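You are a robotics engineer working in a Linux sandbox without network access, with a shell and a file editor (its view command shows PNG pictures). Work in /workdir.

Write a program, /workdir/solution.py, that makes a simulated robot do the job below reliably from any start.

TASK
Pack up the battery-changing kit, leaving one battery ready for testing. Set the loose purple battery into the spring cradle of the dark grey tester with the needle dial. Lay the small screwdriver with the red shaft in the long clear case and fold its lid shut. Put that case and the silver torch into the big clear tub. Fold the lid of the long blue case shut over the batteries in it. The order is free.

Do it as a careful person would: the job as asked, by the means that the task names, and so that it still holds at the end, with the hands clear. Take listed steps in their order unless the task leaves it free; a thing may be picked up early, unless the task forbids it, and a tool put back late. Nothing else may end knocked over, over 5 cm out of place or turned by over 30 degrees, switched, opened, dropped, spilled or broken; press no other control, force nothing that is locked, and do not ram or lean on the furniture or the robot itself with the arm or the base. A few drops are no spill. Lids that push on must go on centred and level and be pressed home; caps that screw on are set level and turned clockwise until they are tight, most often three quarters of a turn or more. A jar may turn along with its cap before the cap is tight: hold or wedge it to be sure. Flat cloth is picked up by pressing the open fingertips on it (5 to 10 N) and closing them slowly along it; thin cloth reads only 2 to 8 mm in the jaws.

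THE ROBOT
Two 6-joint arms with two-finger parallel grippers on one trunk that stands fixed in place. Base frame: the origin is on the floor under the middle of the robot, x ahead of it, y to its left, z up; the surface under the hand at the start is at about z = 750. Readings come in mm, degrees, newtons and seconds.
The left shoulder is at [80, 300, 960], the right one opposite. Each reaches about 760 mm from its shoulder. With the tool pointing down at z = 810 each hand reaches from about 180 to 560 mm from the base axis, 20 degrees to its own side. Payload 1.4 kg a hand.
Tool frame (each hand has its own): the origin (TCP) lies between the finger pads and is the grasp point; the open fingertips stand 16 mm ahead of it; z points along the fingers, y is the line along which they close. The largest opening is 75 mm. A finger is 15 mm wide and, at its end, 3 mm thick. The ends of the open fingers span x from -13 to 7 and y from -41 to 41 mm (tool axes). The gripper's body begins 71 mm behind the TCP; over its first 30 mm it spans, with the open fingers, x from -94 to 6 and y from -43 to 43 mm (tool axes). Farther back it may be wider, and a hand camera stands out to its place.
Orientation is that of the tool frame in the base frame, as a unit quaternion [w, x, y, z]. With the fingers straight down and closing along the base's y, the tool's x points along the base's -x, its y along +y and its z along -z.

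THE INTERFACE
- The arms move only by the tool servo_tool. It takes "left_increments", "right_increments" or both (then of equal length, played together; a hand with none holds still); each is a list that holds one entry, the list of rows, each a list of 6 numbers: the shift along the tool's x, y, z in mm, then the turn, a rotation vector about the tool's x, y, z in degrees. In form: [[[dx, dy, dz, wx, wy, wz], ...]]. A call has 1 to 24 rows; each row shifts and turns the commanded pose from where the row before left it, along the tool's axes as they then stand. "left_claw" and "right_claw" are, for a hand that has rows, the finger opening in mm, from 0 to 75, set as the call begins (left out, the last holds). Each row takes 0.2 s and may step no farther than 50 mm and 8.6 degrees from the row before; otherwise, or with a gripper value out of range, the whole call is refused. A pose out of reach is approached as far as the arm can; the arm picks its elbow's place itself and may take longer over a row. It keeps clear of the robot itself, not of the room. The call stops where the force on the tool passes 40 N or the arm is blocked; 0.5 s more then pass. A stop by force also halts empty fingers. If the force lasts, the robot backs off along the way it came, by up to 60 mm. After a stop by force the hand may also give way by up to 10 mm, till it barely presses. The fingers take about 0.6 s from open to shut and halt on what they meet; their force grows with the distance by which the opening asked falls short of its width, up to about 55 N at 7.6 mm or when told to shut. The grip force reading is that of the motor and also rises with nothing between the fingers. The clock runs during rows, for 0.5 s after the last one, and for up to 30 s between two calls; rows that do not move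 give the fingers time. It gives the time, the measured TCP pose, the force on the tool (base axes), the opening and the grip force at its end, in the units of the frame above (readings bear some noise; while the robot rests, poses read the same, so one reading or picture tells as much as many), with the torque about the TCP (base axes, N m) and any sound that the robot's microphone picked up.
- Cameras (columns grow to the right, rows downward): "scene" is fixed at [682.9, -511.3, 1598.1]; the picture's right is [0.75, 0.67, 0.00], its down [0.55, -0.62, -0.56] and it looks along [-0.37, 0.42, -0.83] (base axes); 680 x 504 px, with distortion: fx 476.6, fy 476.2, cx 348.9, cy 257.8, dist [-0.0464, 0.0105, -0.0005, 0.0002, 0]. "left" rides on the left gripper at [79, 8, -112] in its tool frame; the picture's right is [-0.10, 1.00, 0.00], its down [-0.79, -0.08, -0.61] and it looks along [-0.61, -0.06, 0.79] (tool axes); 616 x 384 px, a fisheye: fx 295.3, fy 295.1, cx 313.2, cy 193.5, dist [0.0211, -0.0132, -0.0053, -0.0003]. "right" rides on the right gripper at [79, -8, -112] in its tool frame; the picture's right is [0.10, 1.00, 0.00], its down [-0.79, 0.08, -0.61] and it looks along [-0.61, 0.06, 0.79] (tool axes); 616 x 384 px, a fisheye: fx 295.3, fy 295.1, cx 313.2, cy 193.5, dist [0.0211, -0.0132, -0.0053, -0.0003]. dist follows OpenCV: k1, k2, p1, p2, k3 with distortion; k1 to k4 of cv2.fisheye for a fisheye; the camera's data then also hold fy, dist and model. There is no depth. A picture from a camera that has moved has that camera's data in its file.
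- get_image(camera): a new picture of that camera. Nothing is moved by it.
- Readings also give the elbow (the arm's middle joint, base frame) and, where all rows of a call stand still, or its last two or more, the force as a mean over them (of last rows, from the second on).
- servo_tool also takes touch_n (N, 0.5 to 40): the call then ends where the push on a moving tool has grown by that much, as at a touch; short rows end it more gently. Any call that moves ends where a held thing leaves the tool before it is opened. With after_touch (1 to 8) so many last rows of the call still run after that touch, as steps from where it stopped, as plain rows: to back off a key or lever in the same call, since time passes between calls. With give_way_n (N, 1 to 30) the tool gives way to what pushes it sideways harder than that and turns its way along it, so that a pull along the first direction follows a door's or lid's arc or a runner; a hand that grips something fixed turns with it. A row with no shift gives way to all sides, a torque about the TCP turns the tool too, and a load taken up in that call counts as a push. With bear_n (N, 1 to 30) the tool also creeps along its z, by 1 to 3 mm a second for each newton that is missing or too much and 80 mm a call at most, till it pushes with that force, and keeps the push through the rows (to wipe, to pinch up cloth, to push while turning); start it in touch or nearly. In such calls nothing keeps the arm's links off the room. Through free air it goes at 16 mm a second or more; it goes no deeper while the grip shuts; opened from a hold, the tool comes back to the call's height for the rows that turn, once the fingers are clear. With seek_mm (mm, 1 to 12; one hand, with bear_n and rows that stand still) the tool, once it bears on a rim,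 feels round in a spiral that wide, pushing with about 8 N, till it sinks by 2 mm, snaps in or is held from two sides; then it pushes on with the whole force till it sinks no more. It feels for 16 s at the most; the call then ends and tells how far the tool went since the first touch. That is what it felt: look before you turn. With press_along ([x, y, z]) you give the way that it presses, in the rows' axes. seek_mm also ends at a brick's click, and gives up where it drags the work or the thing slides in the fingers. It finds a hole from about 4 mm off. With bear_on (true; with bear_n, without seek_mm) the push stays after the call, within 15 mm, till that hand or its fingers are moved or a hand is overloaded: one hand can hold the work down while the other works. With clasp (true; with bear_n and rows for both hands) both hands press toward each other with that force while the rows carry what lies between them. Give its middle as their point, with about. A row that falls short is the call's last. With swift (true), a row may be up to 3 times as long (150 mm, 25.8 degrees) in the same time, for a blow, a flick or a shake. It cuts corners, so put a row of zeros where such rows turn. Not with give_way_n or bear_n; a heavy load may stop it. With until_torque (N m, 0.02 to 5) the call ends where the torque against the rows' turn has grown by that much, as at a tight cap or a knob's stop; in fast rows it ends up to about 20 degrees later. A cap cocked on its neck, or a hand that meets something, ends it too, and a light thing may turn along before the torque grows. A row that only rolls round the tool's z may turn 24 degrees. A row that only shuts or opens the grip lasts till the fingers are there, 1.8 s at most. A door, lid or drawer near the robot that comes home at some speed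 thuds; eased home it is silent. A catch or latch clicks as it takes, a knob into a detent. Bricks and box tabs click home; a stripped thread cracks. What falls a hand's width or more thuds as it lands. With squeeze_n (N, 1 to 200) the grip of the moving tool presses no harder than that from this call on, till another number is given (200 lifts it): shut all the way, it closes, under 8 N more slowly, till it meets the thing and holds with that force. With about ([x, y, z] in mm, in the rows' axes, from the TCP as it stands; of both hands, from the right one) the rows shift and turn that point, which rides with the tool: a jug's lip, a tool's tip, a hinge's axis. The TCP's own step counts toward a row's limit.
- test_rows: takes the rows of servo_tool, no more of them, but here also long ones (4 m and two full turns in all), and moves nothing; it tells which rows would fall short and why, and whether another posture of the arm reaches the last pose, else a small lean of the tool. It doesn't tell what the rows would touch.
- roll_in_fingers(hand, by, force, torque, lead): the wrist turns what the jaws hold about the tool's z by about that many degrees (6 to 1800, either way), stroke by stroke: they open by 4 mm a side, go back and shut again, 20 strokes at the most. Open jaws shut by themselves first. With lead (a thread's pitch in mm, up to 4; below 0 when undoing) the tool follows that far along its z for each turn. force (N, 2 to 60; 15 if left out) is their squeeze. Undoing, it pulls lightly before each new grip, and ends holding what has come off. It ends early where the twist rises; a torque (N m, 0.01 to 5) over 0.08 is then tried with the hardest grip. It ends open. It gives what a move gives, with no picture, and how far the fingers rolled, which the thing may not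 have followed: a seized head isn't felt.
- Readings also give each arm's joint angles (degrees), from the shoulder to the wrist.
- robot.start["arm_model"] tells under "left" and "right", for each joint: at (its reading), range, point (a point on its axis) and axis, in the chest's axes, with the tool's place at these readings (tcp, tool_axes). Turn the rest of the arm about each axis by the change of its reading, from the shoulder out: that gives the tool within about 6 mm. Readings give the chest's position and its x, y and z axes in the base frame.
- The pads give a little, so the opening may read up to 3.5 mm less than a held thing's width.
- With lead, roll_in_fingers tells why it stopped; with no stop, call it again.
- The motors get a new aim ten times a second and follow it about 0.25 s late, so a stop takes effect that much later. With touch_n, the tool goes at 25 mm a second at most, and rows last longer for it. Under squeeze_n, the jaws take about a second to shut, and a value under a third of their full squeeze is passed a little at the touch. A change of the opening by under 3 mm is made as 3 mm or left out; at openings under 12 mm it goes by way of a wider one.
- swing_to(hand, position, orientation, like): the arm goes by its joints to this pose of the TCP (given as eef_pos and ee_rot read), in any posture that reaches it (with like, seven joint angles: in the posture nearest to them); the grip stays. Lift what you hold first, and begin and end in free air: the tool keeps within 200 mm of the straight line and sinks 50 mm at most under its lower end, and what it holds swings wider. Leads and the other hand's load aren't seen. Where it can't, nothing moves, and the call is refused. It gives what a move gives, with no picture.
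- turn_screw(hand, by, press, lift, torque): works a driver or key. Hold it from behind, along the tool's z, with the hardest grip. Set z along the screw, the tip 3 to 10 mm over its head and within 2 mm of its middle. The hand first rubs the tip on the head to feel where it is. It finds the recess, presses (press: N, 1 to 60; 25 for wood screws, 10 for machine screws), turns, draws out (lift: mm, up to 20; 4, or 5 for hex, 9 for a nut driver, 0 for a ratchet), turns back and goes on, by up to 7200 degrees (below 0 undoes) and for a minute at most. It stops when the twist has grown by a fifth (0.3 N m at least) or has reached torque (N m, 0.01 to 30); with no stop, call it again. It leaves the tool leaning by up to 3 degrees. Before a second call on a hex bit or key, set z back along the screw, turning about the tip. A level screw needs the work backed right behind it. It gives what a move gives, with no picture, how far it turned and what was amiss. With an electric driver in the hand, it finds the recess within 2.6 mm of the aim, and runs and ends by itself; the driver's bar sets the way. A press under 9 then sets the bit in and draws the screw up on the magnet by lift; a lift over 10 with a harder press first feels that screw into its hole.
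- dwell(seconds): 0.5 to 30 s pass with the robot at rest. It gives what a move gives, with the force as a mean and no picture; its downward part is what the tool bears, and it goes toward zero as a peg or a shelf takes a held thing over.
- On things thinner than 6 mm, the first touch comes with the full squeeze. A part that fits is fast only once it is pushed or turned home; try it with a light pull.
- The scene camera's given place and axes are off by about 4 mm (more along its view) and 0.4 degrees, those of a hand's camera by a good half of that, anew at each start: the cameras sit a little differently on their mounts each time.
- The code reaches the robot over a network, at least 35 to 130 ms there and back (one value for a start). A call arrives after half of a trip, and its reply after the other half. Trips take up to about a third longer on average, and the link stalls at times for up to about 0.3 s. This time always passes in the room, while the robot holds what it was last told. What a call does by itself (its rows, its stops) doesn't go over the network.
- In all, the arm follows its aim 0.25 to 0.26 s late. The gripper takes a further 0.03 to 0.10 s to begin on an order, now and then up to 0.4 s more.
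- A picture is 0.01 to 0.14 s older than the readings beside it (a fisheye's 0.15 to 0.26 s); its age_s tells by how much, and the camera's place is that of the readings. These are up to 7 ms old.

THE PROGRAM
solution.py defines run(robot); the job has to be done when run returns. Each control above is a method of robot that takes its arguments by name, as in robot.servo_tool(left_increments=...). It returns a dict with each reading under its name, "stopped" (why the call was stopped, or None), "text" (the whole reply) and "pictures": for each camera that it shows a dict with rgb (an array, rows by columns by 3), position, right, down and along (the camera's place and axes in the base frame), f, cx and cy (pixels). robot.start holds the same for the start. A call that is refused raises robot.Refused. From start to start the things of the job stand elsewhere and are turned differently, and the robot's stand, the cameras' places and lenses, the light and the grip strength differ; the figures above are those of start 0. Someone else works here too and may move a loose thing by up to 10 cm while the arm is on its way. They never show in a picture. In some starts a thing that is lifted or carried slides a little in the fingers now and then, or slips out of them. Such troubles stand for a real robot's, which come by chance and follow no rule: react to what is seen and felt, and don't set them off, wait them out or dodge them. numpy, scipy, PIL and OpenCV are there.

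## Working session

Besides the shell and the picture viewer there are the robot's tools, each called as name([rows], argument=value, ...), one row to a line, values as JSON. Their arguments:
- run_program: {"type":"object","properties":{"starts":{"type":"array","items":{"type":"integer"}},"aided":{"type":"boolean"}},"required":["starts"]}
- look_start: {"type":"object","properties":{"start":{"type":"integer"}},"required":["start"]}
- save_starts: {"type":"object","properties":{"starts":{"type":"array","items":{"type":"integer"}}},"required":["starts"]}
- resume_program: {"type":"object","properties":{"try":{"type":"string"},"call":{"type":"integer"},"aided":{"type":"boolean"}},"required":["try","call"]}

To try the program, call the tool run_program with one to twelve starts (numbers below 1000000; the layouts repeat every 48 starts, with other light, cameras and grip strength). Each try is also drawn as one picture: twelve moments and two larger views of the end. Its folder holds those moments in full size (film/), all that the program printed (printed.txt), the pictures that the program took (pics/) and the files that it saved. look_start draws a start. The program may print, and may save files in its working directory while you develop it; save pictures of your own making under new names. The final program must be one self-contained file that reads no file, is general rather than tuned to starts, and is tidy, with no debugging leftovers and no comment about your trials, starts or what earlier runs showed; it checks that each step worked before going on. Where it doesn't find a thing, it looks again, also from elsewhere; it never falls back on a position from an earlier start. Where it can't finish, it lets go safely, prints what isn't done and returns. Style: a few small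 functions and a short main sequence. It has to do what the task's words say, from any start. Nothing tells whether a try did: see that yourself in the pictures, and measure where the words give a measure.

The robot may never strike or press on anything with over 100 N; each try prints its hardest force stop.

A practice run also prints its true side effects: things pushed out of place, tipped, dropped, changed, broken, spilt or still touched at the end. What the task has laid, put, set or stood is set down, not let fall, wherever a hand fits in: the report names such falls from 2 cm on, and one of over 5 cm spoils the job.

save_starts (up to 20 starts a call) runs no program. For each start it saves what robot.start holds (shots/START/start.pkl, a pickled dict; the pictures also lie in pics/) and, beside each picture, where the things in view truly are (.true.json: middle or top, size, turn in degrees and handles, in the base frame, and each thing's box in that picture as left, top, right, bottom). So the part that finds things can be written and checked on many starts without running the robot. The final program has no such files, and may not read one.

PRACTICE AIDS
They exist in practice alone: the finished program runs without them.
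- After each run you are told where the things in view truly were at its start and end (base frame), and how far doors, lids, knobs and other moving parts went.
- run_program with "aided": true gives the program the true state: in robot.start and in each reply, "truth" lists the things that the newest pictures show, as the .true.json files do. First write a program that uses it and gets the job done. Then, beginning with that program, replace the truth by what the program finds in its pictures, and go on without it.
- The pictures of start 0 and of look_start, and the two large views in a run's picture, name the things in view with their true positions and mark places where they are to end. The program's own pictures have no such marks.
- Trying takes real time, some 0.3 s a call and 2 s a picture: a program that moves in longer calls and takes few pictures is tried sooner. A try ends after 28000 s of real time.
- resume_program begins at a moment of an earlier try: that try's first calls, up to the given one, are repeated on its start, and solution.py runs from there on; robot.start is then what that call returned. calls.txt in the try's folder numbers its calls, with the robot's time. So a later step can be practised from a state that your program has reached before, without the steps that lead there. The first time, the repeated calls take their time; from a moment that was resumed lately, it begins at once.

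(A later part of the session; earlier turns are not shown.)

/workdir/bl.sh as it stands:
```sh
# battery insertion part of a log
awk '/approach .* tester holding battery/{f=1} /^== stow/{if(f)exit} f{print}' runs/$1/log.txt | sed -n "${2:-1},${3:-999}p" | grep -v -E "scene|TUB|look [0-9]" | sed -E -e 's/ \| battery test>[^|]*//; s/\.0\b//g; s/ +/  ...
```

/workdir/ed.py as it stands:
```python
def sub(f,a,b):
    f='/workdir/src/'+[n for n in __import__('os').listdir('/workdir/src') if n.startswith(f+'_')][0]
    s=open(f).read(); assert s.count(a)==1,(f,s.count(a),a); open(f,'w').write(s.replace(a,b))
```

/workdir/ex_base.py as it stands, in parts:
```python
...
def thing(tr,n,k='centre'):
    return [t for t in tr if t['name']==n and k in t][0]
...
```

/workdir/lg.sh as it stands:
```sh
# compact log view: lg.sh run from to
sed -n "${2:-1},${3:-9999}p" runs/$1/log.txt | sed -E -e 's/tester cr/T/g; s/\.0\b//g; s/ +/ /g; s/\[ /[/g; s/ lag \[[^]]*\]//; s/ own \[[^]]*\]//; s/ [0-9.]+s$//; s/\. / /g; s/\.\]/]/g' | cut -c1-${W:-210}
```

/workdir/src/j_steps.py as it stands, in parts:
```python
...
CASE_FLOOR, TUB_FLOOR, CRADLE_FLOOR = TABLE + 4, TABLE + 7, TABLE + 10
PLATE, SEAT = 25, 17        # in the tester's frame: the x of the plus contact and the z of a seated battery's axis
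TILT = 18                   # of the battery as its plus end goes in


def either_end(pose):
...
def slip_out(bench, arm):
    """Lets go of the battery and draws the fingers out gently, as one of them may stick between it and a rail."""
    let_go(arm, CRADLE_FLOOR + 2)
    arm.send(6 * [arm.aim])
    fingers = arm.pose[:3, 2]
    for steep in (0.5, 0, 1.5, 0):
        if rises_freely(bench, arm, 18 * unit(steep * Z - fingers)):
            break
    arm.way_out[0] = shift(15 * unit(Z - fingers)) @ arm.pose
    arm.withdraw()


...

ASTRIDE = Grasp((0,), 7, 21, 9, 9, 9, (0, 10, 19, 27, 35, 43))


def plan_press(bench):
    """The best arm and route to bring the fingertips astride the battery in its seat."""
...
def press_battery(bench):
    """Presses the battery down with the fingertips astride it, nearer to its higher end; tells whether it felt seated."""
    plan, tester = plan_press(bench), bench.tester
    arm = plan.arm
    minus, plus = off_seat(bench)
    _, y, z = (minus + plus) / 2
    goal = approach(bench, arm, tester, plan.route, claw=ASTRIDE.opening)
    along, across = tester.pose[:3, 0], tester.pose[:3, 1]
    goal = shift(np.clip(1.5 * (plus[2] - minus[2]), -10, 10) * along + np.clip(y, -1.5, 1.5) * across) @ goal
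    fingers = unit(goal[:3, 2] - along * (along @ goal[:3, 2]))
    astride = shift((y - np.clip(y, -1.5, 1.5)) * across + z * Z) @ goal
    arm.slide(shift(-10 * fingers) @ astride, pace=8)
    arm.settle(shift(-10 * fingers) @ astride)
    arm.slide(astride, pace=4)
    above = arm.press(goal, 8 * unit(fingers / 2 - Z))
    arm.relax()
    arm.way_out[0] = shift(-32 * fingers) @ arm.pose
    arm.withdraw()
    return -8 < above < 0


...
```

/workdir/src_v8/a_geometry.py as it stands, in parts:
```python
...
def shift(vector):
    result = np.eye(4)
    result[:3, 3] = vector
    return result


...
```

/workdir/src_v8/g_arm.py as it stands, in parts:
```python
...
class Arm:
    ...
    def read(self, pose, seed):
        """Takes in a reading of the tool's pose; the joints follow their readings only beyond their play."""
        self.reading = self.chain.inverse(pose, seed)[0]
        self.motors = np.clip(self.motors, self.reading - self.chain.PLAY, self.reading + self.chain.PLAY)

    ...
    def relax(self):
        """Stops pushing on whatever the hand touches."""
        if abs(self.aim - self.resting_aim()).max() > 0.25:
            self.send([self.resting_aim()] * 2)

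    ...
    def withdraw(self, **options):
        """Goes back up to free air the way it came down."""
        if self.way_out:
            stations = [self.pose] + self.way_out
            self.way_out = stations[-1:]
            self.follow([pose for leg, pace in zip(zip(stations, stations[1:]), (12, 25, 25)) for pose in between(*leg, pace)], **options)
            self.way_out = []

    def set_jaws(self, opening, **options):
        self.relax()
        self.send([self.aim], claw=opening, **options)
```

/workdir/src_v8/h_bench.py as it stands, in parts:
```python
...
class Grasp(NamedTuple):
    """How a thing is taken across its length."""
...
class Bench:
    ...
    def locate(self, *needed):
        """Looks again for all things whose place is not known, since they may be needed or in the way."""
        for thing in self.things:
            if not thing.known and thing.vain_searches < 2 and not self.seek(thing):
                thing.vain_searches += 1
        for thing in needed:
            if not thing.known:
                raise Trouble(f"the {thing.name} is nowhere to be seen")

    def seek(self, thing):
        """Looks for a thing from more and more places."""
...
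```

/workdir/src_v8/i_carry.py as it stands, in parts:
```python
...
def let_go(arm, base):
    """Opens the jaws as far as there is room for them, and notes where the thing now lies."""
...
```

View /workdir/runs/045_start113/film.png

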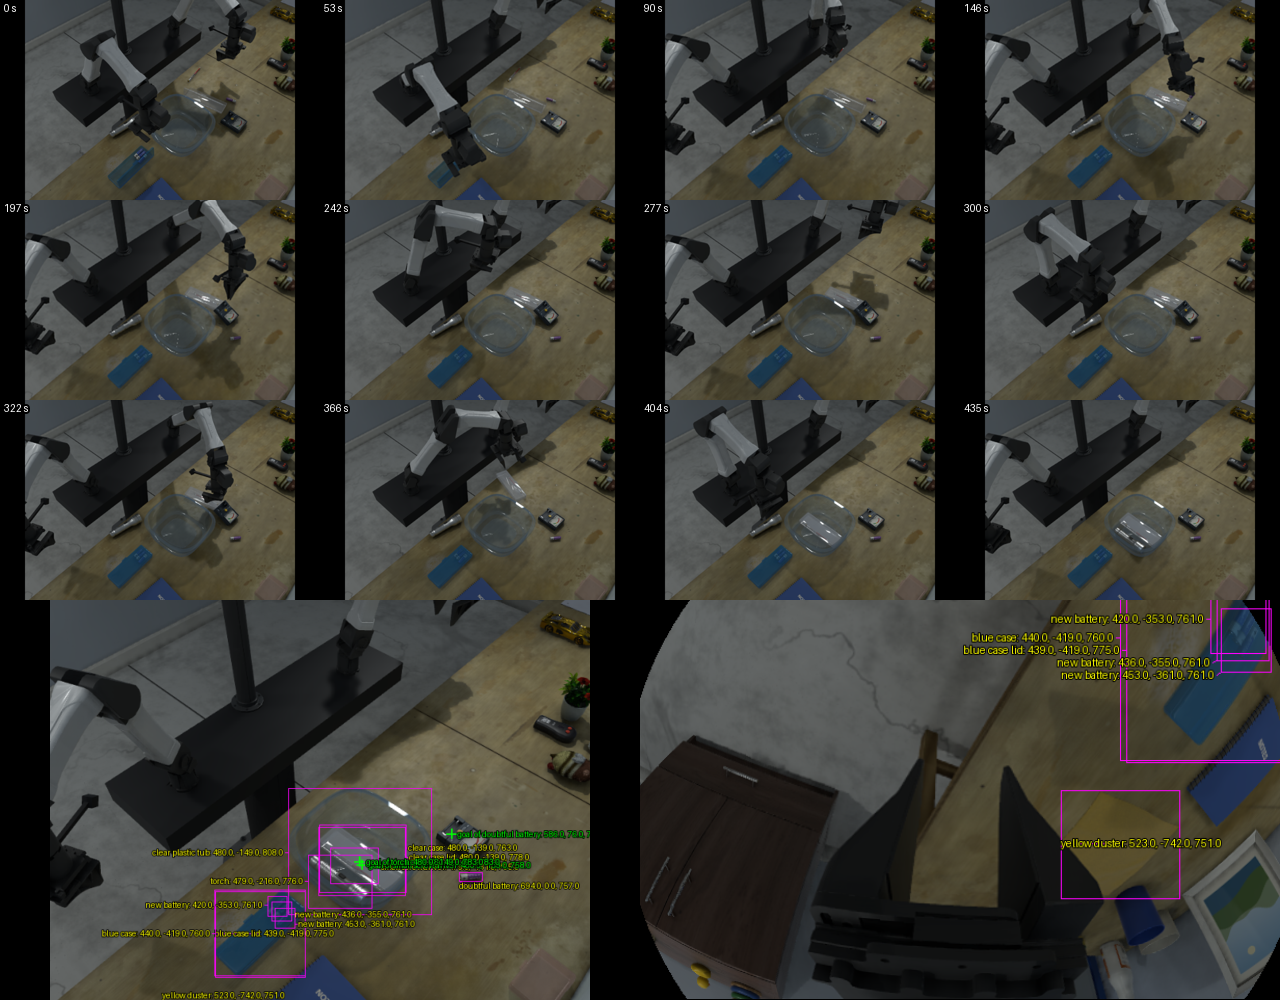

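```bash
cd /workdir; bash lg.sh 045_start113 1 9999 | grep -B14 -A14 "in the way of the right" | grep -v -E "look|scene" | cut -c1-200; grep -h -B1 "pressed" runs/0[34]*/log.txt | grep -o "gap [0-9.]* [0-9.]*" | awk '$2>5' | sort -k3 -n | tail -8 | tr '\n' ';'
```

```text
 #230 t352.7 r (324.1 128.8 916.5) z [-8 25.1 -96.5] F [-3.4 -4.8 -0.6] gap 75 0 
 #231 t353.5 r (324.4 129.3 917) z [-7.9 25.3 -96.4] F [1 1.2 0.4] gap 75 0.1 
 search ['CLEAR_SHUT'] (341.9 120.4 750) yaw 158.7 agree 0.87 moved [0.5 0.1 -0.5]
 #234 t354.9 r (323.3 129.6 918) z [-8.1 25.3 -96.4] F [-2.2 -4.4 -2.4] gap 75 0.1 
 #235 t355.7 r (323.3 129.6 918.2) z [-8.1 25.3 -96.4] F [-2.4 -3.7 -1.9] gap 75 0 
 #236 t357.9 r (322.8 127.2 803.5) z [-17.7 6.7 -98.2] F [-2.2 -4.5 -0.2] gap 75 0.1 
 search ['CLEAR_SHUT'] (343.9 119.2 750) yaw 158.3 agree 0.75 moved [1.9 -1.2 -0.4]
 #239 t359.1 r (327.1 126.2 802.2) z [-17.8 6.8 -98.2] F [-5.7 -9.1 -1.2] gap 75 0.1 
 settled [0.3 0.2 -1 -0.2 0 0 ]
 #240 t360.4 r (325.7 132.6 783.3) z [-16.4 9.1 -98.2] F [3.5 4.1 5.5] gap 75 0.8 screwdriver>349,143,763,159/17 | case>340,121,768,159/37
!! stow_case: something is in the way of the right hand
 approach right clear case holding None cost 0 goal (321.1 128.3 771.9) x [91.2 -36.3 -19.1] z [-17.7 7.1 -98.2]
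 #241 t363.5 r (325.5 125.4 910.9) z [-7.7 23.9 -96.8] F [3.5 4.6 0.6] gap 75 0.1 screwdriver>348,140,761,159/14 | case>339,117,759,159/19
 #242 t365 r (327.1 124.7 914.8) z [-7 24.3 -96.8] F [-0.7 -0.9 -2.2] gap 75 0 
 #243 t365.8 r (327.1 124.3 915.1) z [-6.9 24.1 -96.8] F [-1 -1.1 -0.8] gap 75 0.2 
 search ['CLEAR_SHUT'] (342.2 120.7 750) yaw 158.5 agree 0.84 moved [-1.7 1.5 0.2]
 #246 t367.3 r (326.9 124.1 915.1) z [-7 24.2 -96.8] F [1 1.5 -0.5] gap 75 0.1 
 #247 t368 r (326.9 124.1 915.1) z [-7 24.2 -96.8] F [0.7 1.7 0 ] gap 75 0 
 #248 t370.2 r (324.8 126.9 804) z [-17.6 7.3 -98.2] F [-1.7 -2.8 -0.2] gap 75 0 
 search ['CLEAR_SHUT'] (344.3 119.6 750) yaw 158.3 agree 0.75 moved [2.1 -1.1 -0.3]
 #251 t371.4 r (326.9 125.6 800.9) z [-18 6.5 -98.1] F [-3.6 -4.6 1.3] gap 75 0 
gap 9.0 2.0;gap 8.8 2.1;gap 9.0 2.1;gap 8.3 2.2;gap 8.5 2.5;gap 8.9 2.9;gap 7.8 7.5;gap 12.6 27.5;
```

```bash
cd /workdir; python3 - <<'E'
exec(open('ed.py').read())
sub('j','''    """Lets go of the battery and draws the fingers out gently, as one of them may stick between it and a rail."""
    let_go(arm, CRADLE_FLOOR + 2)
''','''    """Lets go of the battery and draws the fingers out gently, as one of them may stick between it and a rail."""
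    if arm.held:
        let_go(arm, CRADLE_FLOOR + 2)
    elif arm.gap > ASTRIDE.opening + 1:     # the battery has forced its way between the fingertips
        arm.set_jaws(bench.battery.grasp.release)
''')
sub('j','''    arm.relax()
    arm.way_out[0] = shift(-32 * fingers) @ arm.pose
    arm.withdraw()
    return''','''    arm.relax()
    slip_out(bench, arm)
    return''')
sub('j','''ASTRIDE = Grasp((0,), 7, 21, 9, 9, 9, (0, 10, 19, 27, 35, 43))


''','')
sub('j','''its plus end goes in
''','''its plus end goes in
ASTRIDE = Grasp((0,), 7, 21, 9, 9, 9, (0, 10, 19, 27, 35, 43))      # the fingertips on the battery's shoulders
''')
sub('h','''            if not thing.known and thing.vain_searches < 2 and not self.seek(thing):''','''            if not thing.known and (thing in needed or thing.vain_searches < 2) and not self.seek(thing):''')
E
grep -h "pressed \[.*-[78]" -B1 runs/0[34]*/log.txt | grep -o "gap [0-9.]*" | sort | uniq -c | tr '\n' ' '; cat src/c_views.py
```

```text
      3 gap 10.0       2 gap 10.1       1 gap 10.2       1 gap 10.3       1 gap 10.4       1 gap 12.6       1 gap 7.8       5 gap 8.3      11 gap 8.4       3 gap 8.5       3 gap 8.6       1 gap 8.7       1 gap 8.8       1 gap 8.9       7 gap 9.0       5 gap 9.2       2 gap 9.4       5 gap 9.6       1 gap 9.8       5 gap 9.9 # ---------------------------------------------------------------- pictures

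def camera_pose(picture):
    return frame([picture["right"], picture["down"], picture["along"]], picture["position"])


def sample(image, pixels, border=0):
    """The image's values at an array of pixels of any shape."""
    flat = pixels.reshape(-1, 2).astype(np.float32)
    padded = np.pad(flat, ((0, -len(flat) % 1024), (0, 0))).reshape(-1, 1024, 2)
    values = cv2.remap(image, padded, None, cv2.INTER_LINEAR, borderValue=(border,) * 4)
    return values.reshape(-1, *image.shape[2:])[:len(flat)].reshape(pixels.shape[:-1] + image.shape[2:])


def blur(image, sigma):
    return cv2.GaussianBlur(image, (0, 0), sigma)


class View:
    """A picture with the best estimate of where it was taken from."""

    def __init__(self, picture, chain=None, links=None, gap=75):
        self.lens, self.rgb, self.chain, self.links = picture, np.asarray(picture["rgb"], np.uint8), chain, links
        self.pose = self.given = camera_pose(picture)
        self.own_error = np.zeros(6)
        self.grain = None
        self.measure_colours()
        self.clear = self.past_hand(gap) if chain else np.ones(self.red.shape, np.uint8)

    def measure_colours(self):
        """Takes colours relative to the table's wood, which cancels the colour cast.

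        The tints red, blue and light are log ratios; shadows do not show in the first two.
        """
        logs = np.log(blur(np.float32(self.rgb), 1.0) + 3)
        tints = np.dstack([logs[..., 0] - logs[..., 1], logs[..., 2] - logs[..., 1], logs[..., 1]])
        wood = np.median(tints[cv2.inRange(tints, (-0.1, -1, 3), (0.4, -0.22, 6)) > 0], 0)
        self.tints = tints - wood
        self.red, self.blue, self.light = np.moveaxis(self.tints, 2, 0)
        self.gain = np.exp(-wood[2] - np.array([wood[0], 0, wood[1]]))

    def channels(self, pixels):
        """The relative red, green and blue at the pixels, then the three tints."""
        return np.concatenate([self.gain * (3.0 + sample(self.rgb, pixels)), sample(self.tints, pixels)], -1)

    def shows(self, pixels):
        return sample(np.float32(self.clear), pixels) > 0.9

    def past_hand(self, gap):
        """Marks the pixels that are hidden neither by the hand nor by the lens's rim."""
        rows, cols = np.indices(self.red.shape)
        clear = (np.hypot(cols - self.lens["cx"], rows - self.lens["cy"]) < 300).astype(np.uint8)
        sections = [lattice([back, front], [gap / 2, gap / 2 + thick], [z]) for z, back, front, thick in FINGER]
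        pieces = [np.vstack(pair) * [1, side, 1] for pair in zip(sections, sections[1:]) for side in (-1, 1)]
        for piece in pieces + [lattice([-92, 8], np.linspace(-55, 55, 9), [-58, -85])]:
            pixels = self.project(piece, self.chain.true_mount(self.chain.errors))
            cv2.fillConvexPoly(clear, cv2.convexHull(np.int32(pixels + 0.5)), 0)
        return cv2.erode(clear, np.ones((5, 5)))

    def hide(self, shape):
        """Leaves out of account what lies behind some balls: rows of x, y, z and radius."""
        radii = 3 + self.lens["f"] * shape[:, 3] / norm(shape[:, :3] - self.pose[:3, 3], axis=1)
        for (col, row), radius in zip(self.project(shape[:, :3]), radii):
            cv2.circle(self.clear, (int(col), int(row)), int(radius), 0, -1)

    def project(self, points, pose=None):
        x, y, z = np.moveaxis(apply(inv(self.pose if pose is None else pose), points), -1, 0)
        k, radius = self.lens["dist"], np.hypot(x, y) + 1e-9
        if self.lens.get("model") == "fisheye":
            angle = np.arctan2(radius, z).clip(0, 1.5)
            scale = angle * np.polyval([k[3], k[2], k[1], k[0], 1], angle ** 2) / radius
            u, v = x * scale, y * scale
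        else:
            x, y = x / np.maximum(z, radius / 2), y / np.maximum(z, radius / 2)
            square = x * x + y * y
            scale = np.polyval([k[4], k[1], k[0], 1], square)
            u = x * scale + 2 * k[2] * x * y + k[3] * (square + 2 * x * x)
            v = y * scale + 2 * k[3] * x * y + k[2] * (square + 2 * y * y)
        return np.stack([self.lens["f"] * u + self.lens["cx"], self.lens["fy"] * v + self.lens["cy"]], -1)


def find_fingertips(chain, views):
    """Takes the camera's shift on its mount from where the dark, open fingertips show."""
    found = []
    for expected in views[0].project(FINGER_MARKS, chain.mount):
        pixels = lattice(np.arange(-22, 22, 0.25), np.arange(-24, 26, 0.25), [0])[:, :2].reshape(176, -1, 2) + expected
        brightest = np.max([view.channels(pixels)[..., 0] for view in views], 0)
        count, labels, stats, _ = cv2.connectedComponentsWithStats(np.uint8(brightest < 0.72))
        finger = pixels[labels == 1 + stats[1:, 4].argmax()] if count > 1 else pixels[0]
        found.append(finger[finger[:, 1] < finger[:, 1].min() + 5].mean(0))
    fit = least_squares(lambda moved: (views[0].project(FINGER_MARKS - moved, chain.mount) - found).ravel(), np.zeros(3))
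    if norm(fit.fun) < 3 and norm(fit.x) < 12:
        chain.errors[6:9] = chain.likely_errors[6:9] = fit.x


# ---------------------------------------------------------------- calibration on the table's grain

CELL, PATCH = 1.5, 20       # the table's map has cells of that size, and a patch reaches that many cells round its middle
MAP_CORNER = np.array([160, -800, TABLE])
MAP_KNOTS = (MAP_CORNER + CELL * lattice(np.arange(1.5, 496, 4), np.arange(1.5, 1068, 4), [0])).reshape(124, -1, 3)


class Grain(NamedTuple):
    """The wood's fine pattern on the table's map, the share of each patch that it covers, and the pose it was laid out from."""
    pattern: np.ndarray
    cover: np.ndarray
    pose: np.ndarray


def map_grain(view):
    """Lays a view's grain out on the table's map, leaving out things and shadows' edges."""
    grey = np.log(view.rgb.mean(2, dtype=np.float32) + 8)
    smooth = blur(grey, 2.0)
    edge = np.hypot(cv2.Sobel(smooth, -1, 1, 0), cv2.Sobel(smooth, -1, 0, 1)) / 8 > 0.025
    wood = (abs(blur(view.red, 1.5)) < 0.16) & (abs(blur(view.blue, 1.5) + 0.18) < 0.3) & (view.light > -1.3)
    wood = cv2.erode((wood & ~edge) * view.clear, np.ones((5, 5)))
    slant = norm((MAP_KNOTS - view.pose[:3, 3])[..., :2], axis=-1) / (view.pose[2, 3] - TABLE)
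    pixels, slant = (cv2.resize(np.float32(knots), None, fx=4, fy=4) for knots in (view.project(MAP_KNOTS), slant))
    mask = np.float32((sample(np.float32(wood), pixels) > 0.9) & (slant < 2))
    values = sample(grey, pixels) * mask
    fine, coarse = (blur(values, s / CELL) / (blur(mask, s / CELL) + 1e-4) for s in (1.3, 6))
    cover = cv2.blur(mask, (2 * PATCH + 1,) * 2)[::PATCH, ::PATCH].copy()
    view.grain = Grain(np.int8(100 * np.tanh((fine - coarse) / 0.025) * mask), cover, view.pose)


def peak_offset(before, peak, after):
    return (after - before) / (2 * (2 * peak - before - after) + 1e-9)


def shared_patches(one, other):
    return np.argwhere((one.cover > 0.65) & (other.cover > 0.5)) * PATCH


def match_grain(one, other, reach):
    """Pairs of rays, each in its camera's axes, that meet the same patch of the table."""
    def cut(grain, middle, half):
        return np.float32(grain.pattern[middle[0] - half:middle[0] + half + 1, middle[1] - half:middle[1] + half + 1])

    cells, pairs = int(reach / CELL), []
    for middle in shared_patches(one, other):
        if np.any(middle < PATCH + cells) or np.any(middle + PATCH + cells >= one.pattern.shape):
            continue
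        scores = cv2.matchTemplate(cut(other, middle, PATCH + cells), cut(one, middle, PATCH), cv2.TM_CCORR_NORMED)
        _, best, _, (col, row) = cv2.minMaxLoc(scores)
        if best > 0.35 and 0 < row < 2 * cells and 0 < col < 2 * cells:
            moved = [row - cells + peak_offset(*scores[row - 1:row + 2, col]),
                     col - cells + peak_offset(*scores[row, col - 1:col + 2])]
            pairs.append([apply(inv(one.pose), MAP_CORNER + CELL * np.r_[middle, 0]),
                          apply(inv(other.pose), MAP_CORNER + CELL * np.r_[middle + moved, 0])])
    return np.reshape(pairs, (-1, 2, 3))


def meet_table(poses, rays):
    """Where rays meet the table, and how that moves with a shift and a turn of their camera."""
    along = np.einsum("nij,nj->ni", poses[:, :3, :3], rays)
    along *= ((TABLE - poses[:, 2, 3]) / along[:, 2])[:, None]
    by_shift = np.concatenate([np.tile(np.eye(2), (len(rays), 1, 1)), -along[:, :2, None] / along[:, 2:, None]], 2)
    by_turn = np.radians(np.cross(along[:, None], by_shift))
    return (poses[:, :3, 3] + along)[:, :2], np.concatenate([by_shift, by_turn], 2)


class Calibration:
    """Finds the arms' errors and the cameras' true poses that make all pictures agree on the table."""
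    OWN_SPREAD = {"scene": np.array([5, 5, 5, 0.4, 0.4, 0.4]), "hand": np.array([0.5, 0.5, 0.5, 0.1, 0.1, 0.1])}
    RECENT = 8

    def __init__(self, chains, survey):
        self.chains, self.survey, self.views = chains, survey, list(survey)
        for reach in (54, 24, 9):
            for view in survey:
                self.place(view)
                map_grain(view)
            self.matches = {(a, b): match_grain(a.grain, b.grain, reach) for a, b in itertools.combinations(survey, 2)}
            self.solve(np.geomspace(reach / 2, max(1, reach / 15), 8))

    def place(self, view):
        base = view.chain.true_camera(view.links, view.chain.errors) if view.chain else view.given
        view.pose = nudged(base, view.own_error)

    def add(self, view):
        self.place(view)
        map_grain(view)
        self.views = self.survey + self.views[len(self.survey):][-self.RECENT:]
        self.matches = {pair: rays for pair, rays in self.matches.items() if set(pair) <= set(self.views)}
        for old in sorted(self.views, key=lambda old: len(shared_patches(view.grain, old.grain)))[-6:]:
            self.matches[view, old] = match_grain(view.grain, old.grain, 9)
        self.views.append(view)
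        self.solve([3, 1.5, 1])

    def pose_slopes(self):
        """How each view's pose changes with the unknowns: the arms' errors, then each view's own."""
        count = len(self.views)
        slopes = np.hstack([np.zeros((6 * count, 36)), np.eye(6 * count)])
        for i, view in enumerate(self.views):
            if view.chain:
                chain, column = view.chain, 18 * self.chains.index(view.chain)
                poses = [chain.true_camera(view.links, chain.errors + e) for e in 0.01 * np.eye(19, 18)]
                slopes[6 * i:6 * i + 6, column:column + 18] = np.transpose(
                    [difference(pose, poses[-1]) / 0.01 for pose in poses[:-1]])
        return slopes

    def solve(self, tolerances):
        rays = np.concatenate(list(self.matches.values()))
        owners = np.concatenate([np.tile([self.views.index(view) for view in pair], (len(matches), 1))
                                 for pair, matches in self.matches.items()])
        columns = np.broadcast_to(6 * owners[:, None, :, None] + np.arange(6), (len(rays), 2, 2, 6)).ravel()
        spreads = np.concatenate([chain.ERROR_SPREAD for chain in self.chains] +
                                 [self.OWN_SPREAD["hand" if view.chain else "scene"] for view in self.views])
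        likely = np.concatenate([chain.likely_errors for chain in self.chains] + [np.zeros(6 * len(self.views))])
        slopes = self.pose_slopes()
        for tolerance in tolerances:
            poses = np.array([view.pose for view in self.views])
            (a, by_a), (b, by_b) = (meet_table(poses[owners[:, k]], rays[:, k]) for k in (0, 1))
            weight = 1 / (1 + np.sum((a - b) ** 2, 1) / tolerance ** 2) / max(tolerance / 2, 1)
            entries = np.stack([by_a, -by_b], 2) * weight[:, None, None, None]
            jacobian = sparse.csr_matrix((entries.ravel(), (np.arange(2 * len(rays)).repeat(12), columns)),
                                         (2 * len(rays), len(slopes)))
            state = np.concatenate([c.errors for c in self.chains] + [v.own_error for v in self.views])
            normal = slopes.T @ (jacobian.T @ jacobian).toarray() @ slopes + np.diag(spreads ** -2.0)
            pull = slopes.T @ (jacobian.T @ ((a - b) * weight[:, None]).ravel()) + (state - likely) / spreads ** 2
            state -= np.linalg.solve(normal, pull)
            for chain, errors in zip(self.chains, state[:36].reshape(2, 18)):
                chain.errors = errors
            for view, error in zip(self.views, state[36:].reshape(-1, 6)):
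                view.own_error = error
                self.place(view)
```

```bash
cd /workdir; python3 - <<'E'
exec(open('ed.py').read())
sub('j','''    elif arm.gap > ASTRIDE.opening + 1:     # the battery has forced its way between the fingertips
''','''    elif arm.gap > bench.battery.grasp.width - 3:       # the battery has forced its way between the fingertips
''')
E
cat > exp.py <<'E'
ASTRIDE = ASTRIDE._replace(opening=11)
E
grep "== state load" runs/045_start113/log.txt | head -1; python3 build.py "dict(resume='/workdir/runs/045_start113/state_load_battery.pkl', steps=['load_battery'], tries=2)" exp.py; cat src/d_room.py src/f_finding.py
```

```text
== state load_battery at call 79
1952 lines
# ---------------------------------------------------------------- shapes and room to move

DOWN = np.diag([-1.0, 1, -1, 1])
FREE_AIR = TABLE + 140
AMPLE = 16.0
NOTHING = np.zeros((0, 4))
FINGER = np.array([                 # sections along the tool's z: z, x from, x to, thickness
    (16, -5, 5, 3), (0, -21, 6, 5.5), (-20, -41, 7, 11), (-34, -60, 8, 16), (-43, -92, 9, 22), (-62, -92, 10, 22)])
FINGER_MARKS = np.array([[5.3, -39.3, 12.5], [5.3, 39.3, 12.5]])


def block(low, high, spacing=6.0):
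    """Points that fill a box."""
    return lattice(*(np.linspace(a, b, int(np.ceil((b - a) / spacing)) + 1) for a, b in zip(low, high)))


def rounded_square(half, z, count=48, stretch=1.018):
    """A level ring that is a little longer along y than along x."""
    around = np.linspace(0, 2 * np.pi, count, endpoint=False)
    ring = np.c_[np.cos(around), np.sin(around), 0 * around]
    return half * ring / norm(ring, 3.4, axis=1, keepdims=True) * [1 / stretch, stretch, 0] + z * Z


def balls(points, radius=0.0):
    return np.c_[points, np.full(len(points), radius)]


def placed(pose, shape):
    return np.c_[apply(pose, shape[:, :3]), shape[:, 3]]


@functools.lru_cache
def hand_shape(gap):
    """The hand as balls in the tool's frame: rows of x, y, z and radius."""
    pieces = [[[80, 0, -118, 22], [-44, 0, -105, 34], [-82, 0, -88, 22], [-44, 0, -165, 40], [-44, 0, -235, 48]],
              balls(block((0, 0, -118), (60, 0, -118), 15), 10), balls(lattice(range(-86, 1, 12), [-36, 36], [-72]), 9),
              balls(lattice([-86, -1], [-22, -7, 7, 22], [-72]), 9)]
    for z in (14.5, 8, 0, -10, -21, -34, -52):
        back, front, thickness = (np.interp(-z, -FINGER[:, 0], FINGER[:, i]) for i in (1, 2, 3))
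        xs = np.linspace(back + thickness / 3, front - thickness / 3, int((front - back) / (thickness / 2 + 6)) + 2)
        pieces.append(balls(lattice(xs, [(gap + thickness) / 2, -(gap + thickness) / 2], [z]), thickness / 2))
    return np.vstack(pieces)


def lowest(poses, shape):
    return np.min(poses[..., 2, :3] @ shape[:, :3].T - shape[:, 3], -1) + poses[..., 2, 3]


def raised(poses, shape, floor):
    """The poses, lifted as far as it takes to keep the shape above a floor."""
    poses = np.array(poses)
    poses[..., 2, 3] += np.maximum(0, floor - lowest(poses, shape))
    return poses


def leaning(chain, position, yaw, lean):
    """A pose with the fingers down, but leaning away from the arm's foot."""
    return shift(position) @ turn(lean * unit(np.cross(position - chain.points[0], Z))) @ turn(yaw * Z) @ DOWN


class Room:
    """What a hand has to keep clear of: a floor, the beam that bears the arms and the given points."""
    BEAM = np.vstack([block((160, -430, 796), (160, 430, 860)), block((60, -430, 860), (160, 430, 860), 8)])

    def __init__(self, clouds, floor=TABLE):
        self.tree, self.floor = cKDTree(np.vstack([self.BEAM, *clouds])), floor

    def clearance(self, poses, shape):
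        """For each pose, how far the shape stays from everything."""
        poses = np.array(poses)
        points = shape[:, :3] @ poses[:, :3, :3].transpose(0, 2, 1) + poses[:, None, :3, 3]
        free = np.where(shape[:, 2] < -25, points[..., 2] - self.floor, np.inf)
        for part in (shape[:, 3] <= 11, shape[:, 3] > 11):
            nearest = self.tree.query(points[:, part], distance_upper_bound=AMPLE + shape[part, 3].max(initial=0))[0]
            free[:, part] = np.minimum(free[:, part], nearest)
        return np.min(free - shape[:, 3], 1, initial=np.inf)

    def crowding(self, poses, shape):
        """For each pose, what it costs to come so close to things."""
        clearance = self.clearance(poses, shape)
        return np.where(clearance > 2, 40 / clearance.clip(2, AMPLE) - 40 / AMPLE, np.inf)


BODY = Room([rounded_square(48, z) + [60, y, 0] for y in (-300, 300) for z in range(860, 1020, 8)], floor=0)


def clears_body(chain, stations, shape):
    """Whether the robot, which goes by its motors' angles, will let the hand pass by its own body."""
    way = np.linspace(stations[:-1], stations[1:], 6).reshape(-1, 6)
    return BODY.clearance([chain.forward(motors)[0] for motors in way], shape).min() > 12


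def cheapest(options, rate, budget):
    """The best outcome of rate(option, budget left) over (cost, option) pairs, that cost added; or None."""
    best = None
    for cost, option in sorted(options, key=lambda pair: pair[0]):
        if cost + 0.3 >= budget:
            break
        outcome = rate(option, budget - cost)
        if outcome and outcome.cost + cost < budget:
            budget = outcome.cost + cost
            best = outcome._replace(cost=budget)
    return best


class Route(NamedTuple):
    """A way down from free air: its top, a pose just short of the goal, and the goal."""
    cost: float
    top: np.ndarray = None
    near: np.ndarray = None
    goal: np.ndarray = None


def route_to(chain, goal, shape, room, budget, load=NOTHING):
    """The roomiest way down to a pose, or None; the camera sees that pose from its top, and its last leg runs along the fingers.

    The shape has to keep clear of the room all the way, the load only higher up, where it could catch on a rim.
    """
    near = goal @ shift(-32 * Z)
    stations, efforts = zip(chain.reach(goal), chain.reach(near))
    if max(efforts) >= budget or not clears_body(chain, stations, shape):
        return None
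    shape = np.vstack([shape, balls([apply(inv(goal), chain.forward(stations[0])[1][4])], 48)])
    least = room.crowding(between(near, goal, 8), shape).max()
    outward = unit((goal[:3, 3] - chain.points[0]) * [1, 1, 0])

    def rate(bend, budget):
        for back in (0, 35, 70, 105):
            top = raised(nudged(near @ shift(-back * Z), np.r_[-bend[0] * outward, bend[1] * np.cross(outward, Z)]), shape, FREE_AIR)
            if chain.sees(top, goal[:3, 3]):
                break
        if not chain.may_reach(top[None])[0]:
            return None
        way = np.array(between(top, near, 9))
        cost = max(room.crowding(way, shape).max(), room.crowding(way[way[:, 2, 3] > goal[2, 3] + 75], load).max(initial=0)) - least
        motors, effort = chain.reach(top) if cost < budget else (None, np.inf)
        if effort < budget and clears_body(chain, [stations[1], motors], shape[:-1]):
            return Route(max(cost, 0) + effort, top, near, goal)

    bends = (0, 0), (30, 0), (0, 12), (30, 12), (70, 0), (70, 12), (0, 24), (-30, 0)
    return cheapest([(least + max(efforts) + 0.02 * i, bend) for i, bend in enumerate(bends)], rate, budget)


def best_route(chain, costs, goals, shape, room, budget, load=NOTHING):
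    """The best route to any of an array of goals, each of which has a cost of its own."""
    likely = chain.may_reach(goals) & (costs < budget)
    if not likely.any():
        return None
    options = [(cost + crowding, (goal, crowding)) for cost, goal, crowding
               in zip(costs[likely], goals[likely], room.crowding(goals[likely], shape))]

    def rate(option, budget):
        route = route_to(chain, option[0], shape, room, budget + option[1], load)
        return route and route._replace(cost=route.cost - option[1])

    return cheapest(options, rate, budget)
# ---------------------------------------------------------------- finding things

FLAT = np.eye(6)[[0, 1, 5]]         # the freedoms of a thing that lies on a known floor
LOOSE = np.eye(6)[[0, 1, 2, 4, 5]]  # those of one that may lie at any height and tilt


class Sighting(NamedTuple):
    """A fitted pose and the share of the visible outline that agrees with it, less if little is visible."""
    pose: np.ndarray
    agreement: float


def sleeve_rim(eye, corners):
    """Points that go round the side which a round band along x turns to the eye."""
    middle, (length, _, width) = corners.mean(0), np.ptp(corners, axis=0)
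    toward = (eye - middle)[1:]
    around = np.radians(heading(toward)) + np.arccos(min(width / 2 / norm(toward), 0.9)) * np.linspace(-1, 1, 13)
    arc = middle + width / 2 * np.c_[0 * around, np.cos(around), np.sin(around)]
    return np.vstack([arc + length / 2 * X, arc[::-1] - length / 2 * X])


def outline(view, pose, corners, sleeved, count=64):
    """Points, in the thing's frame, that go round a part as the view sees it."""
    eye = apply(inv(pose), view.pose[:3, 3])
    corners = sleeve_rim(eye, corners) if sleeved else corners
    rays = corners - eye
    along = unit(rays.mean(0))
    flat = 1000 * rays @ np.linalg.svd(along[None])[2][1:].T / (rays @ along)[:, None]
    order = np.arange(len(flat)) if sleeved else cv2.convexHull(np.float32(flat), returnPoints=False).ravel()
    order = np.append(order, order[0])
    length = np.r_[0, np.cumsum(norm(np.diff(flat[order], axis=0), axis=1))]
    stations = np.linspace(0, length[-1], count, endpoint=False)
    return np.transpose([np.interp(stations, length, column) for column in corners[order].T])


def edge_offsets(view, pose, points, paint, freedoms, reach):
    """For the visible points of an outline: how far out the picture's edge lies (pixels, nan
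    where there is none), and how the point moves outward with each freedom of the pose."""
    pixels, *moved = view.project(np.array([apply(pose @ step_pose(step), points) for step in [np.zeros(6), *freedoms]]))
    normals = (np.roll(pixels, 1, 0) - np.roll(pixels, -1, 0))[:, ::-1] * [1, -1]
    normals *= np.sign(np.sum(normals * (pixels - pixels.mean(0)))) / (norm(normals, axis=1, keepdims=True) + 1e-9)
    steps = np.arange(-reach - 1.5, reach + 1.6, 0.5)
    lines = pixels[:, None] + steps[:, None] * normals[:, None]
    beside = normals[:, None, ::-1] * [1, -1]
    values = view.channels(np.array([lines - beside, lines, lines + beside])).mean(0) @ paint.contrast
    falls = sum(values[:, i:i - 6] - values[:, 6 - i:len(steps) - i] for i in (0, 1, 2)) / 2.5
    clear = view.shows(lines)
    falls *= clear[:, :-6] & clear[:, 6:]
    best = 1 + np.argmax((np.minimum(falls, 0.3 + falls / 4) * (1 - (steps[3:-3] / reach) ** 2 / 2))[:, 1:-1], 1)
    before, peak, after = (falls[np.arange(len(best)), best + i] for i in (-1, 0, 1))
    offsets = np.where(peak > 0.12, steps[best + 3] + np.clip(peak_offset(before, peak, after), -1, 1) / 2, np.nan)
    seen = clear[:, abs(steps) < 2.6].all(1)
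    return offsets[seen], np.sum((np.array(moved) - pixels) * normals, 2).T[seen]


def fit_outline(kind, pose, views, freedoms=FLAT, reaches=(8, 5, 3, 3)):
    """Moves the pose till the parts' outlines lie on the pictures' edges."""
    for reach in reaches:
        found = [edge_offsets(view, pose, outline(view, pose, corners, kind.sleeved), paint, freedoms, reach)
                 for view in views for corners, paint in kind.parts]
        offsets, slopes = (np.concatenate(column) for column in zip(*found))
        good, change = np.isfinite(offsets), np.zeros(len(freedoms))
        for tolerance in np.geomspace(reach, reach / 4, 5):
            weighted = slopes[good].T / (1 + ((offsets[good] - slopes[good] @ change) / tolerance) ** 2) ** 2
            change = np.linalg.solve(weighted @ slopes[good] + 0.1 * np.eye(len(change)), weighted @ offsets[good])
        pose = pose @ step_pose(change @ freedoms)
    agreeing = np.sum(abs(offsets - slopes @ change) < 1.5)
    return Sighting(pose, agreeing / max(len(offsets), 0.65 * 64 * len(kind.parts)))


def paint_map(views, paint, cells):
    """For each point, the share of the views in which it shows the paint."""
    hits, looks = 0, 0.3
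    for view in views:
        painted = cv2.inRange(view.tints, paint.low, paint.high) / np.float32(255)
        both = sample(np.dstack([painted * view.clear, view.clear]), view.project(cells))
        hits, looks = hits + both[..., 0], looks + both[..., 1]
    return hits / looks


def stencil(corners, yaw, cell):
    """A filter that answers to a part's footprint with nothing of its paint round it."""
    gap = 1 + int(np.ptp(corners[:, 2]) / 6 / cell)
    half = int(norm(corners[:, :2], axis=1).max() / cell) + 2 * gap + 4
    footprint = apply(turn(yaw * Z), corners)[:, 1::-1] / cell + half
    inside = cv2.fillConvexPoly(np.zeros((2 * half + 1,) * 2, np.float32),
                                cv2.convexHull(np.int32(footprint * 16)), 1, shift=4)
    ring = cv2.dilate(inside, np.ones((4 * gap + 5,) * 2)) - cv2.dilate(inside, np.ones((2 * gap + 1,) * 2))
    return inside / inside.sum() - ring / ring.sum()


def likely_poses(kind, views, area, base, count=6, cell=3.0):
    """The poses at which the parts' paints stand out best."""
    xs, ys = (np.arange(low, high, cell) for low, high in zip(*area))
    yaws = np.arange(0, kind.symmetry, 6)
    scores = np.zeros((len(yaws), len(xs), len(ys)), np.float32)
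    for corners, paint in kind.marks or kind.parts:
        shown = paint_map(views, paint, lattice(xs, ys, [base + corners[:, 2].mean()]).reshape(len(xs), -1, 3))
        scores += [cv2.filter2D(shown, -1, stencil(corners, yaw, cell), borderType=cv2.BORDER_REPLICATE) for yaw in yaws]
    span = int(np.ptp(kind.bulk[:, 1]) / 4 / cell) + 2
    for _ in range(count):
        k, i, j = np.unravel_index(scores.argmax(), scores.shape)
        if scores[k, i, j] > 0.15 * len(kind.parts):
            yield shift([xs[i], ys[j], base]) @ turn(yaws[k] * Z)
        scores[np.arange(k - 4, k + 5) % len(yaws), max(i - span, 0):i + span + 1, max(j - span, 0):j + span + 1] = 0


def search(kind, views, area, base, hints=(), freedoms=FLAT):
    """The best sighting of a kind of thing that lies at one of the hinted poses or else within the area."""
    best = Sighting(np.eye(4), 0)
    for pose in itertools.chain(hints, likely_poses(kind, views, area, base)):
        nearest = sorted(views, key=lambda view: (not view.shows(view.project(pose[:3, 3])), norm(view.pose[:3, 3] - pose[:3, 3])))
        sighting = fit_outline(kind, pose, nearest[:4], freedoms)
        if sighting.agreement > best.agreement + (0.1 if hints and best.agreement else 0):
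            best = sighting
        if hints and best.agreement > 0.88:
            break
    if hints:
        turns = round(heading((inv(best.pose) @ hints[0])[:3, 0]) / kind.symmetry)
        best = best._replace(pose=best.pose @ turn(turns * kind.symmetry * Z))
    return best


def gleams(view, pose):
    """Whether the gleam along the torch's barrel shows, which it does even where its outline is lost against the tub."""
    strips = lattice(np.arange(-70, 80, 4), [-3, 0, 3, -19, 19], [30]).reshape(-1, 5, 3) - np.outer([0, 0, 0, 15, 15], Z)
    for y in range(-16, 17, 2):
        pixels = view.project(apply(pose, strips + y * Y))
        shine = (view.channels(pixels) @ [0, 0, 0, 2, 0, 1])[view.shows(pixels).all(1)]
        if len(shine) > 12 and np.median(shine[:, :3].mean(1) - shine[:, 3:].max(1)) > 0.2:
            return True
    return False


def came_along(points, before, after):
    """Whether what shows at the points has moved with the camera from one view to the next, rather than stayed."""
    carried, stayed = before.project(points), after.project(points)
    seen = before.shows(carried) & after.shows(carried) & after.shows(stayed)
    misfits = [abs(before.channels(carried) - after.channels(pixels))[seen].sum() for pixels in (carried, stayed)]
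    return misfits[0] < misfits[1]


def work_area(views):
    """The part of the table in which things may lie, from its near edge on."""
    xs = np.arange(150, 400, 3.0)
    wood = paint_map(views, WOOD, lattice(xs, np.arange(-500, 500, 10), [TABLE]).reshape(len(xs), -1, 3)).mean(1)
    edge = xs[np.argmax(wood > 0.5 * wood.max())]
    return (edge, -720), (edge + 600, 620)
```

resume_program(try="045_start113", call=79, aided=true)

```text
start 113: the program ran to its end; ended at 209 s after 69 calls; force stops 0; side effects: none; picture: runs/046_start113/film.png
truly, at the start (base frame, mm): doubtful battery middle [554.0, 182.0, 757.0], turned 18.0 degrees; tester cradle top [604.0, 68.0, 760.0], turned -90.0 degrees; small screwdriver middle [297.0, 208.0, 757.0], turned 97.0 degrees; clear case top [457.0, 89.0, 754.0], turned -170.0 degrees; clear case lid middle [465.0, 47.0, 804.0], turned to 95.0 degrees (shut 0.0, open 95.0); clear case middle [457.0, 89.0, 759.0], turned -170.0 degrees; clear plastic tub middle [480.0, -149.0, 808.0], turned -90.0 degrees; torch middle [275.0, -297.0, 772.0], turned 78.0 degrees; blue case lid middle [483.0, -419.0, 808.0], turned to 90.0 degrees (shut 0.0, open 95.0); new battery middle [420.0, -353.0, 761.0], turned -88.0 degrees; new battery middle [436.0, -355.0, 761.0], turned -91.0 degrees; new battery middle [453.0, -361.0, 761.0], turned 94.0 degrees; blue case middle [440.0, -419.0, 760.0], turned -90.0 degrees; notebook middle [630.0, -480.0, 756.0], turned -6.0 degrees; test button middle [628.0, 71.0, 773.0], slid to -0.0 (shut 0.0, open 3.0); battery tester middle [640.0, 71.0, 764.0], turned -90.0 degrees
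truly, at the end (base frame, mm): doubtful battery middle [604.0, 59.0, 767.0], turned -89.0 degrees; tester cradle top [603.0, 59.0, 760.0], turned -89.0 degrees; small screwdriver middle [455.0, 96.0, 761.0], turned -170.0 degrees; clear case top [457.0, 90.0, 754.0], turned -170.0 degrees; clear case lid middle [457.0, 91.0, 774.0], turned to -0.0 degrees (shut 0.0, open 95.0); clear case middle [457.0, 90.0, 759.0], turned -170.0 degrees; clear plastic tub middle [480.0, -149.0, 808.0], turned -90.0 degrees; torch middle [275.0, -297.0, 772.0], turned 78.0 degrees; blue case lid middle [439.0, -419.0, 775.0], turned to -0.0 degrees (shut 0.0, open 95.0); test button middle [627.0, 62.0, 773.0], slid to -0.0 (shut 0.0, open 3.0); battery tester middle [639.0, 62.0, 764.0], turned -89.0 degrees; blue case middle [440.0, -419.0, 760.0], turned -90.0 degrees; new battery middle [420.0, -353.0, 761.0], turned -88.0 degrees; new battery middle [436.0, -355.0, 761.0], turned -91.0 degrees; new battery middle [453.0, -361.0, 761.0], turned 94.0 degrees; yellow duster middle [523.0, -742.0, 751.0], its own corners [[413.0, -649.0, 751.0], [428.0, -846.0, 752.0], [626.0, -831.0, 752.0], [611.0, -635.0, 752.0]], 100% lying open
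truly, parts that move: clear case lid turns from 0 (shut) to 95 (open) degrees: 95 at the start, -0 to 95 on the way, -0 at the end; blue case lid turns from 0 (shut) to 95 (open) degrees: 90 at the start, -0 to 90 on the way, -0 at the end; test button slides from 0 (shut) to 3 (open) mm: -0 at the start, -0 to -0 on the way, -0 at the end; reverse button slides from 0 (shut) to 2 (open) mm: -0 at the start, -0 to -0 on the way, -0 at the end; forward button slides from 0 (shut) to 2 (open) mm: -0 at the start, -0 to -0 on the way, -0 at the end; tester cradle spring slides from 0 (shut) to 6 (open) mm: -0 at the start, -0 to 3.5 on the way, 2.8 at the end; tester needle turns from -50 (shut) to 50 (open) degrees: -50 at the start, -50 to -50 on the way, -50 at the end; pink case lid turns from 0 (shut) to 95 (open) degrees: -0 at the start, -0 to -0 on the way, -0 at the end
```

```bash
cd /workdir; bash bl.sh 046_start113 1 99 | sed -n '/OFF/,$p' | grep -v -E "search|settled" | cut -c1-140
```

```text
 OFF [-0 3.3 2.1] [-0.2 -0.2 2.5] TRUE [0 1 2] yaw -3 span 21 drift [-1.5 -10.5 0 ]
 approach left tester holding None cost 3.6 goal (598.5 64.7 786.5) x [-4.1 -98.3 18 ] z [32.4 -18.4 -92.8]
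 #121 (587.3 70.4 906.8) F [-6.6 2.1 -0.3] gap 74.8 0 
 #122 (587.1 70.4 906.9) F [1 -0.5 -0.2] gap 74.8 0 
 #125 (586.3 70.9 906.1) F [-3.6 1.4 -0.5] gap 74.8 0 
 #126 (586.4 70.8 906) F [2.1 -0.4 -0.7] gap 10.9 0 
 #127 (588 70.4 816.8) F [-0.5 0.4 1.2] gap 10.9 0 
 #130 (593.8 64.5 793.9) F [-8.1 3.7 0.5] gap 10.9 0.1 
 #131 (600 62.4 800.6) F [-0.2 0.2 0.1] gap 10.9 0 
 #132 (596.9 63.4 797.7) F [5.7 -1.6 -1.4] gap 10.9 0 
 #133 (599.1 63.1 788.4) F [-11.1 3.2 0.6] gap 10.9 0.1 
 #134 (599.3 68.9 782.9) F [-2.3 0.1 8.2] gap 11.4 2.9 B>602,59,767,-89/18
 pressed [0.9 0 -8 ] [-0.9 5.1 -3.6 2.2 -0.1 -0 ]
 #135 (601 66.8 784.8) F [-1 0.5 0 ] gap 11.6 2.6 spr>2.9
 #136 (600.8 66.4 785.9) F [0.7 -1 0 ] gap 10.9 0.1 stopped in row 2 (left hand): the held thing left the tool; the commanded pose is now th
 #137 (600.9 66.4 786) F [0.6 -0.8 0.6] gap 10.9 0.2 
 #138 (600.9 66.3 786) F [0.6 -0.5 -0.4] gap 18.9 0 
 #139 (600.9 66.3 786) F [0.6 -1.2 0.6] gap 18.9 0 
 #141 (596.8 67.8 800.4) F [5 -2.1 0 ] gap 18.9 0.1 
 FREE True
 #143 (587.9 71.3 907.8) F [-3.5 0.7 -2.3] gap 18.9 0.1 
 #144 (587.9 71.3 909.5) F [4.1 -2 0.5] gap 18.9 0 
 #145 (470.2 122 908.8) F [5 -0.9 0.8] gap 74.6 0.1 
 #147 (589.2 70 912) F [-1.6 0.7 1 ] gap 74.6 0 
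 OFF [-0.1 1.4 -0.3] [-0.1 0.4 2 ] TRUE [0 1 0] yaw 0 span 18 drift [-1.5 -10.3 0 ]
end t 208.8 cpu 6.699289386 MB 257
```

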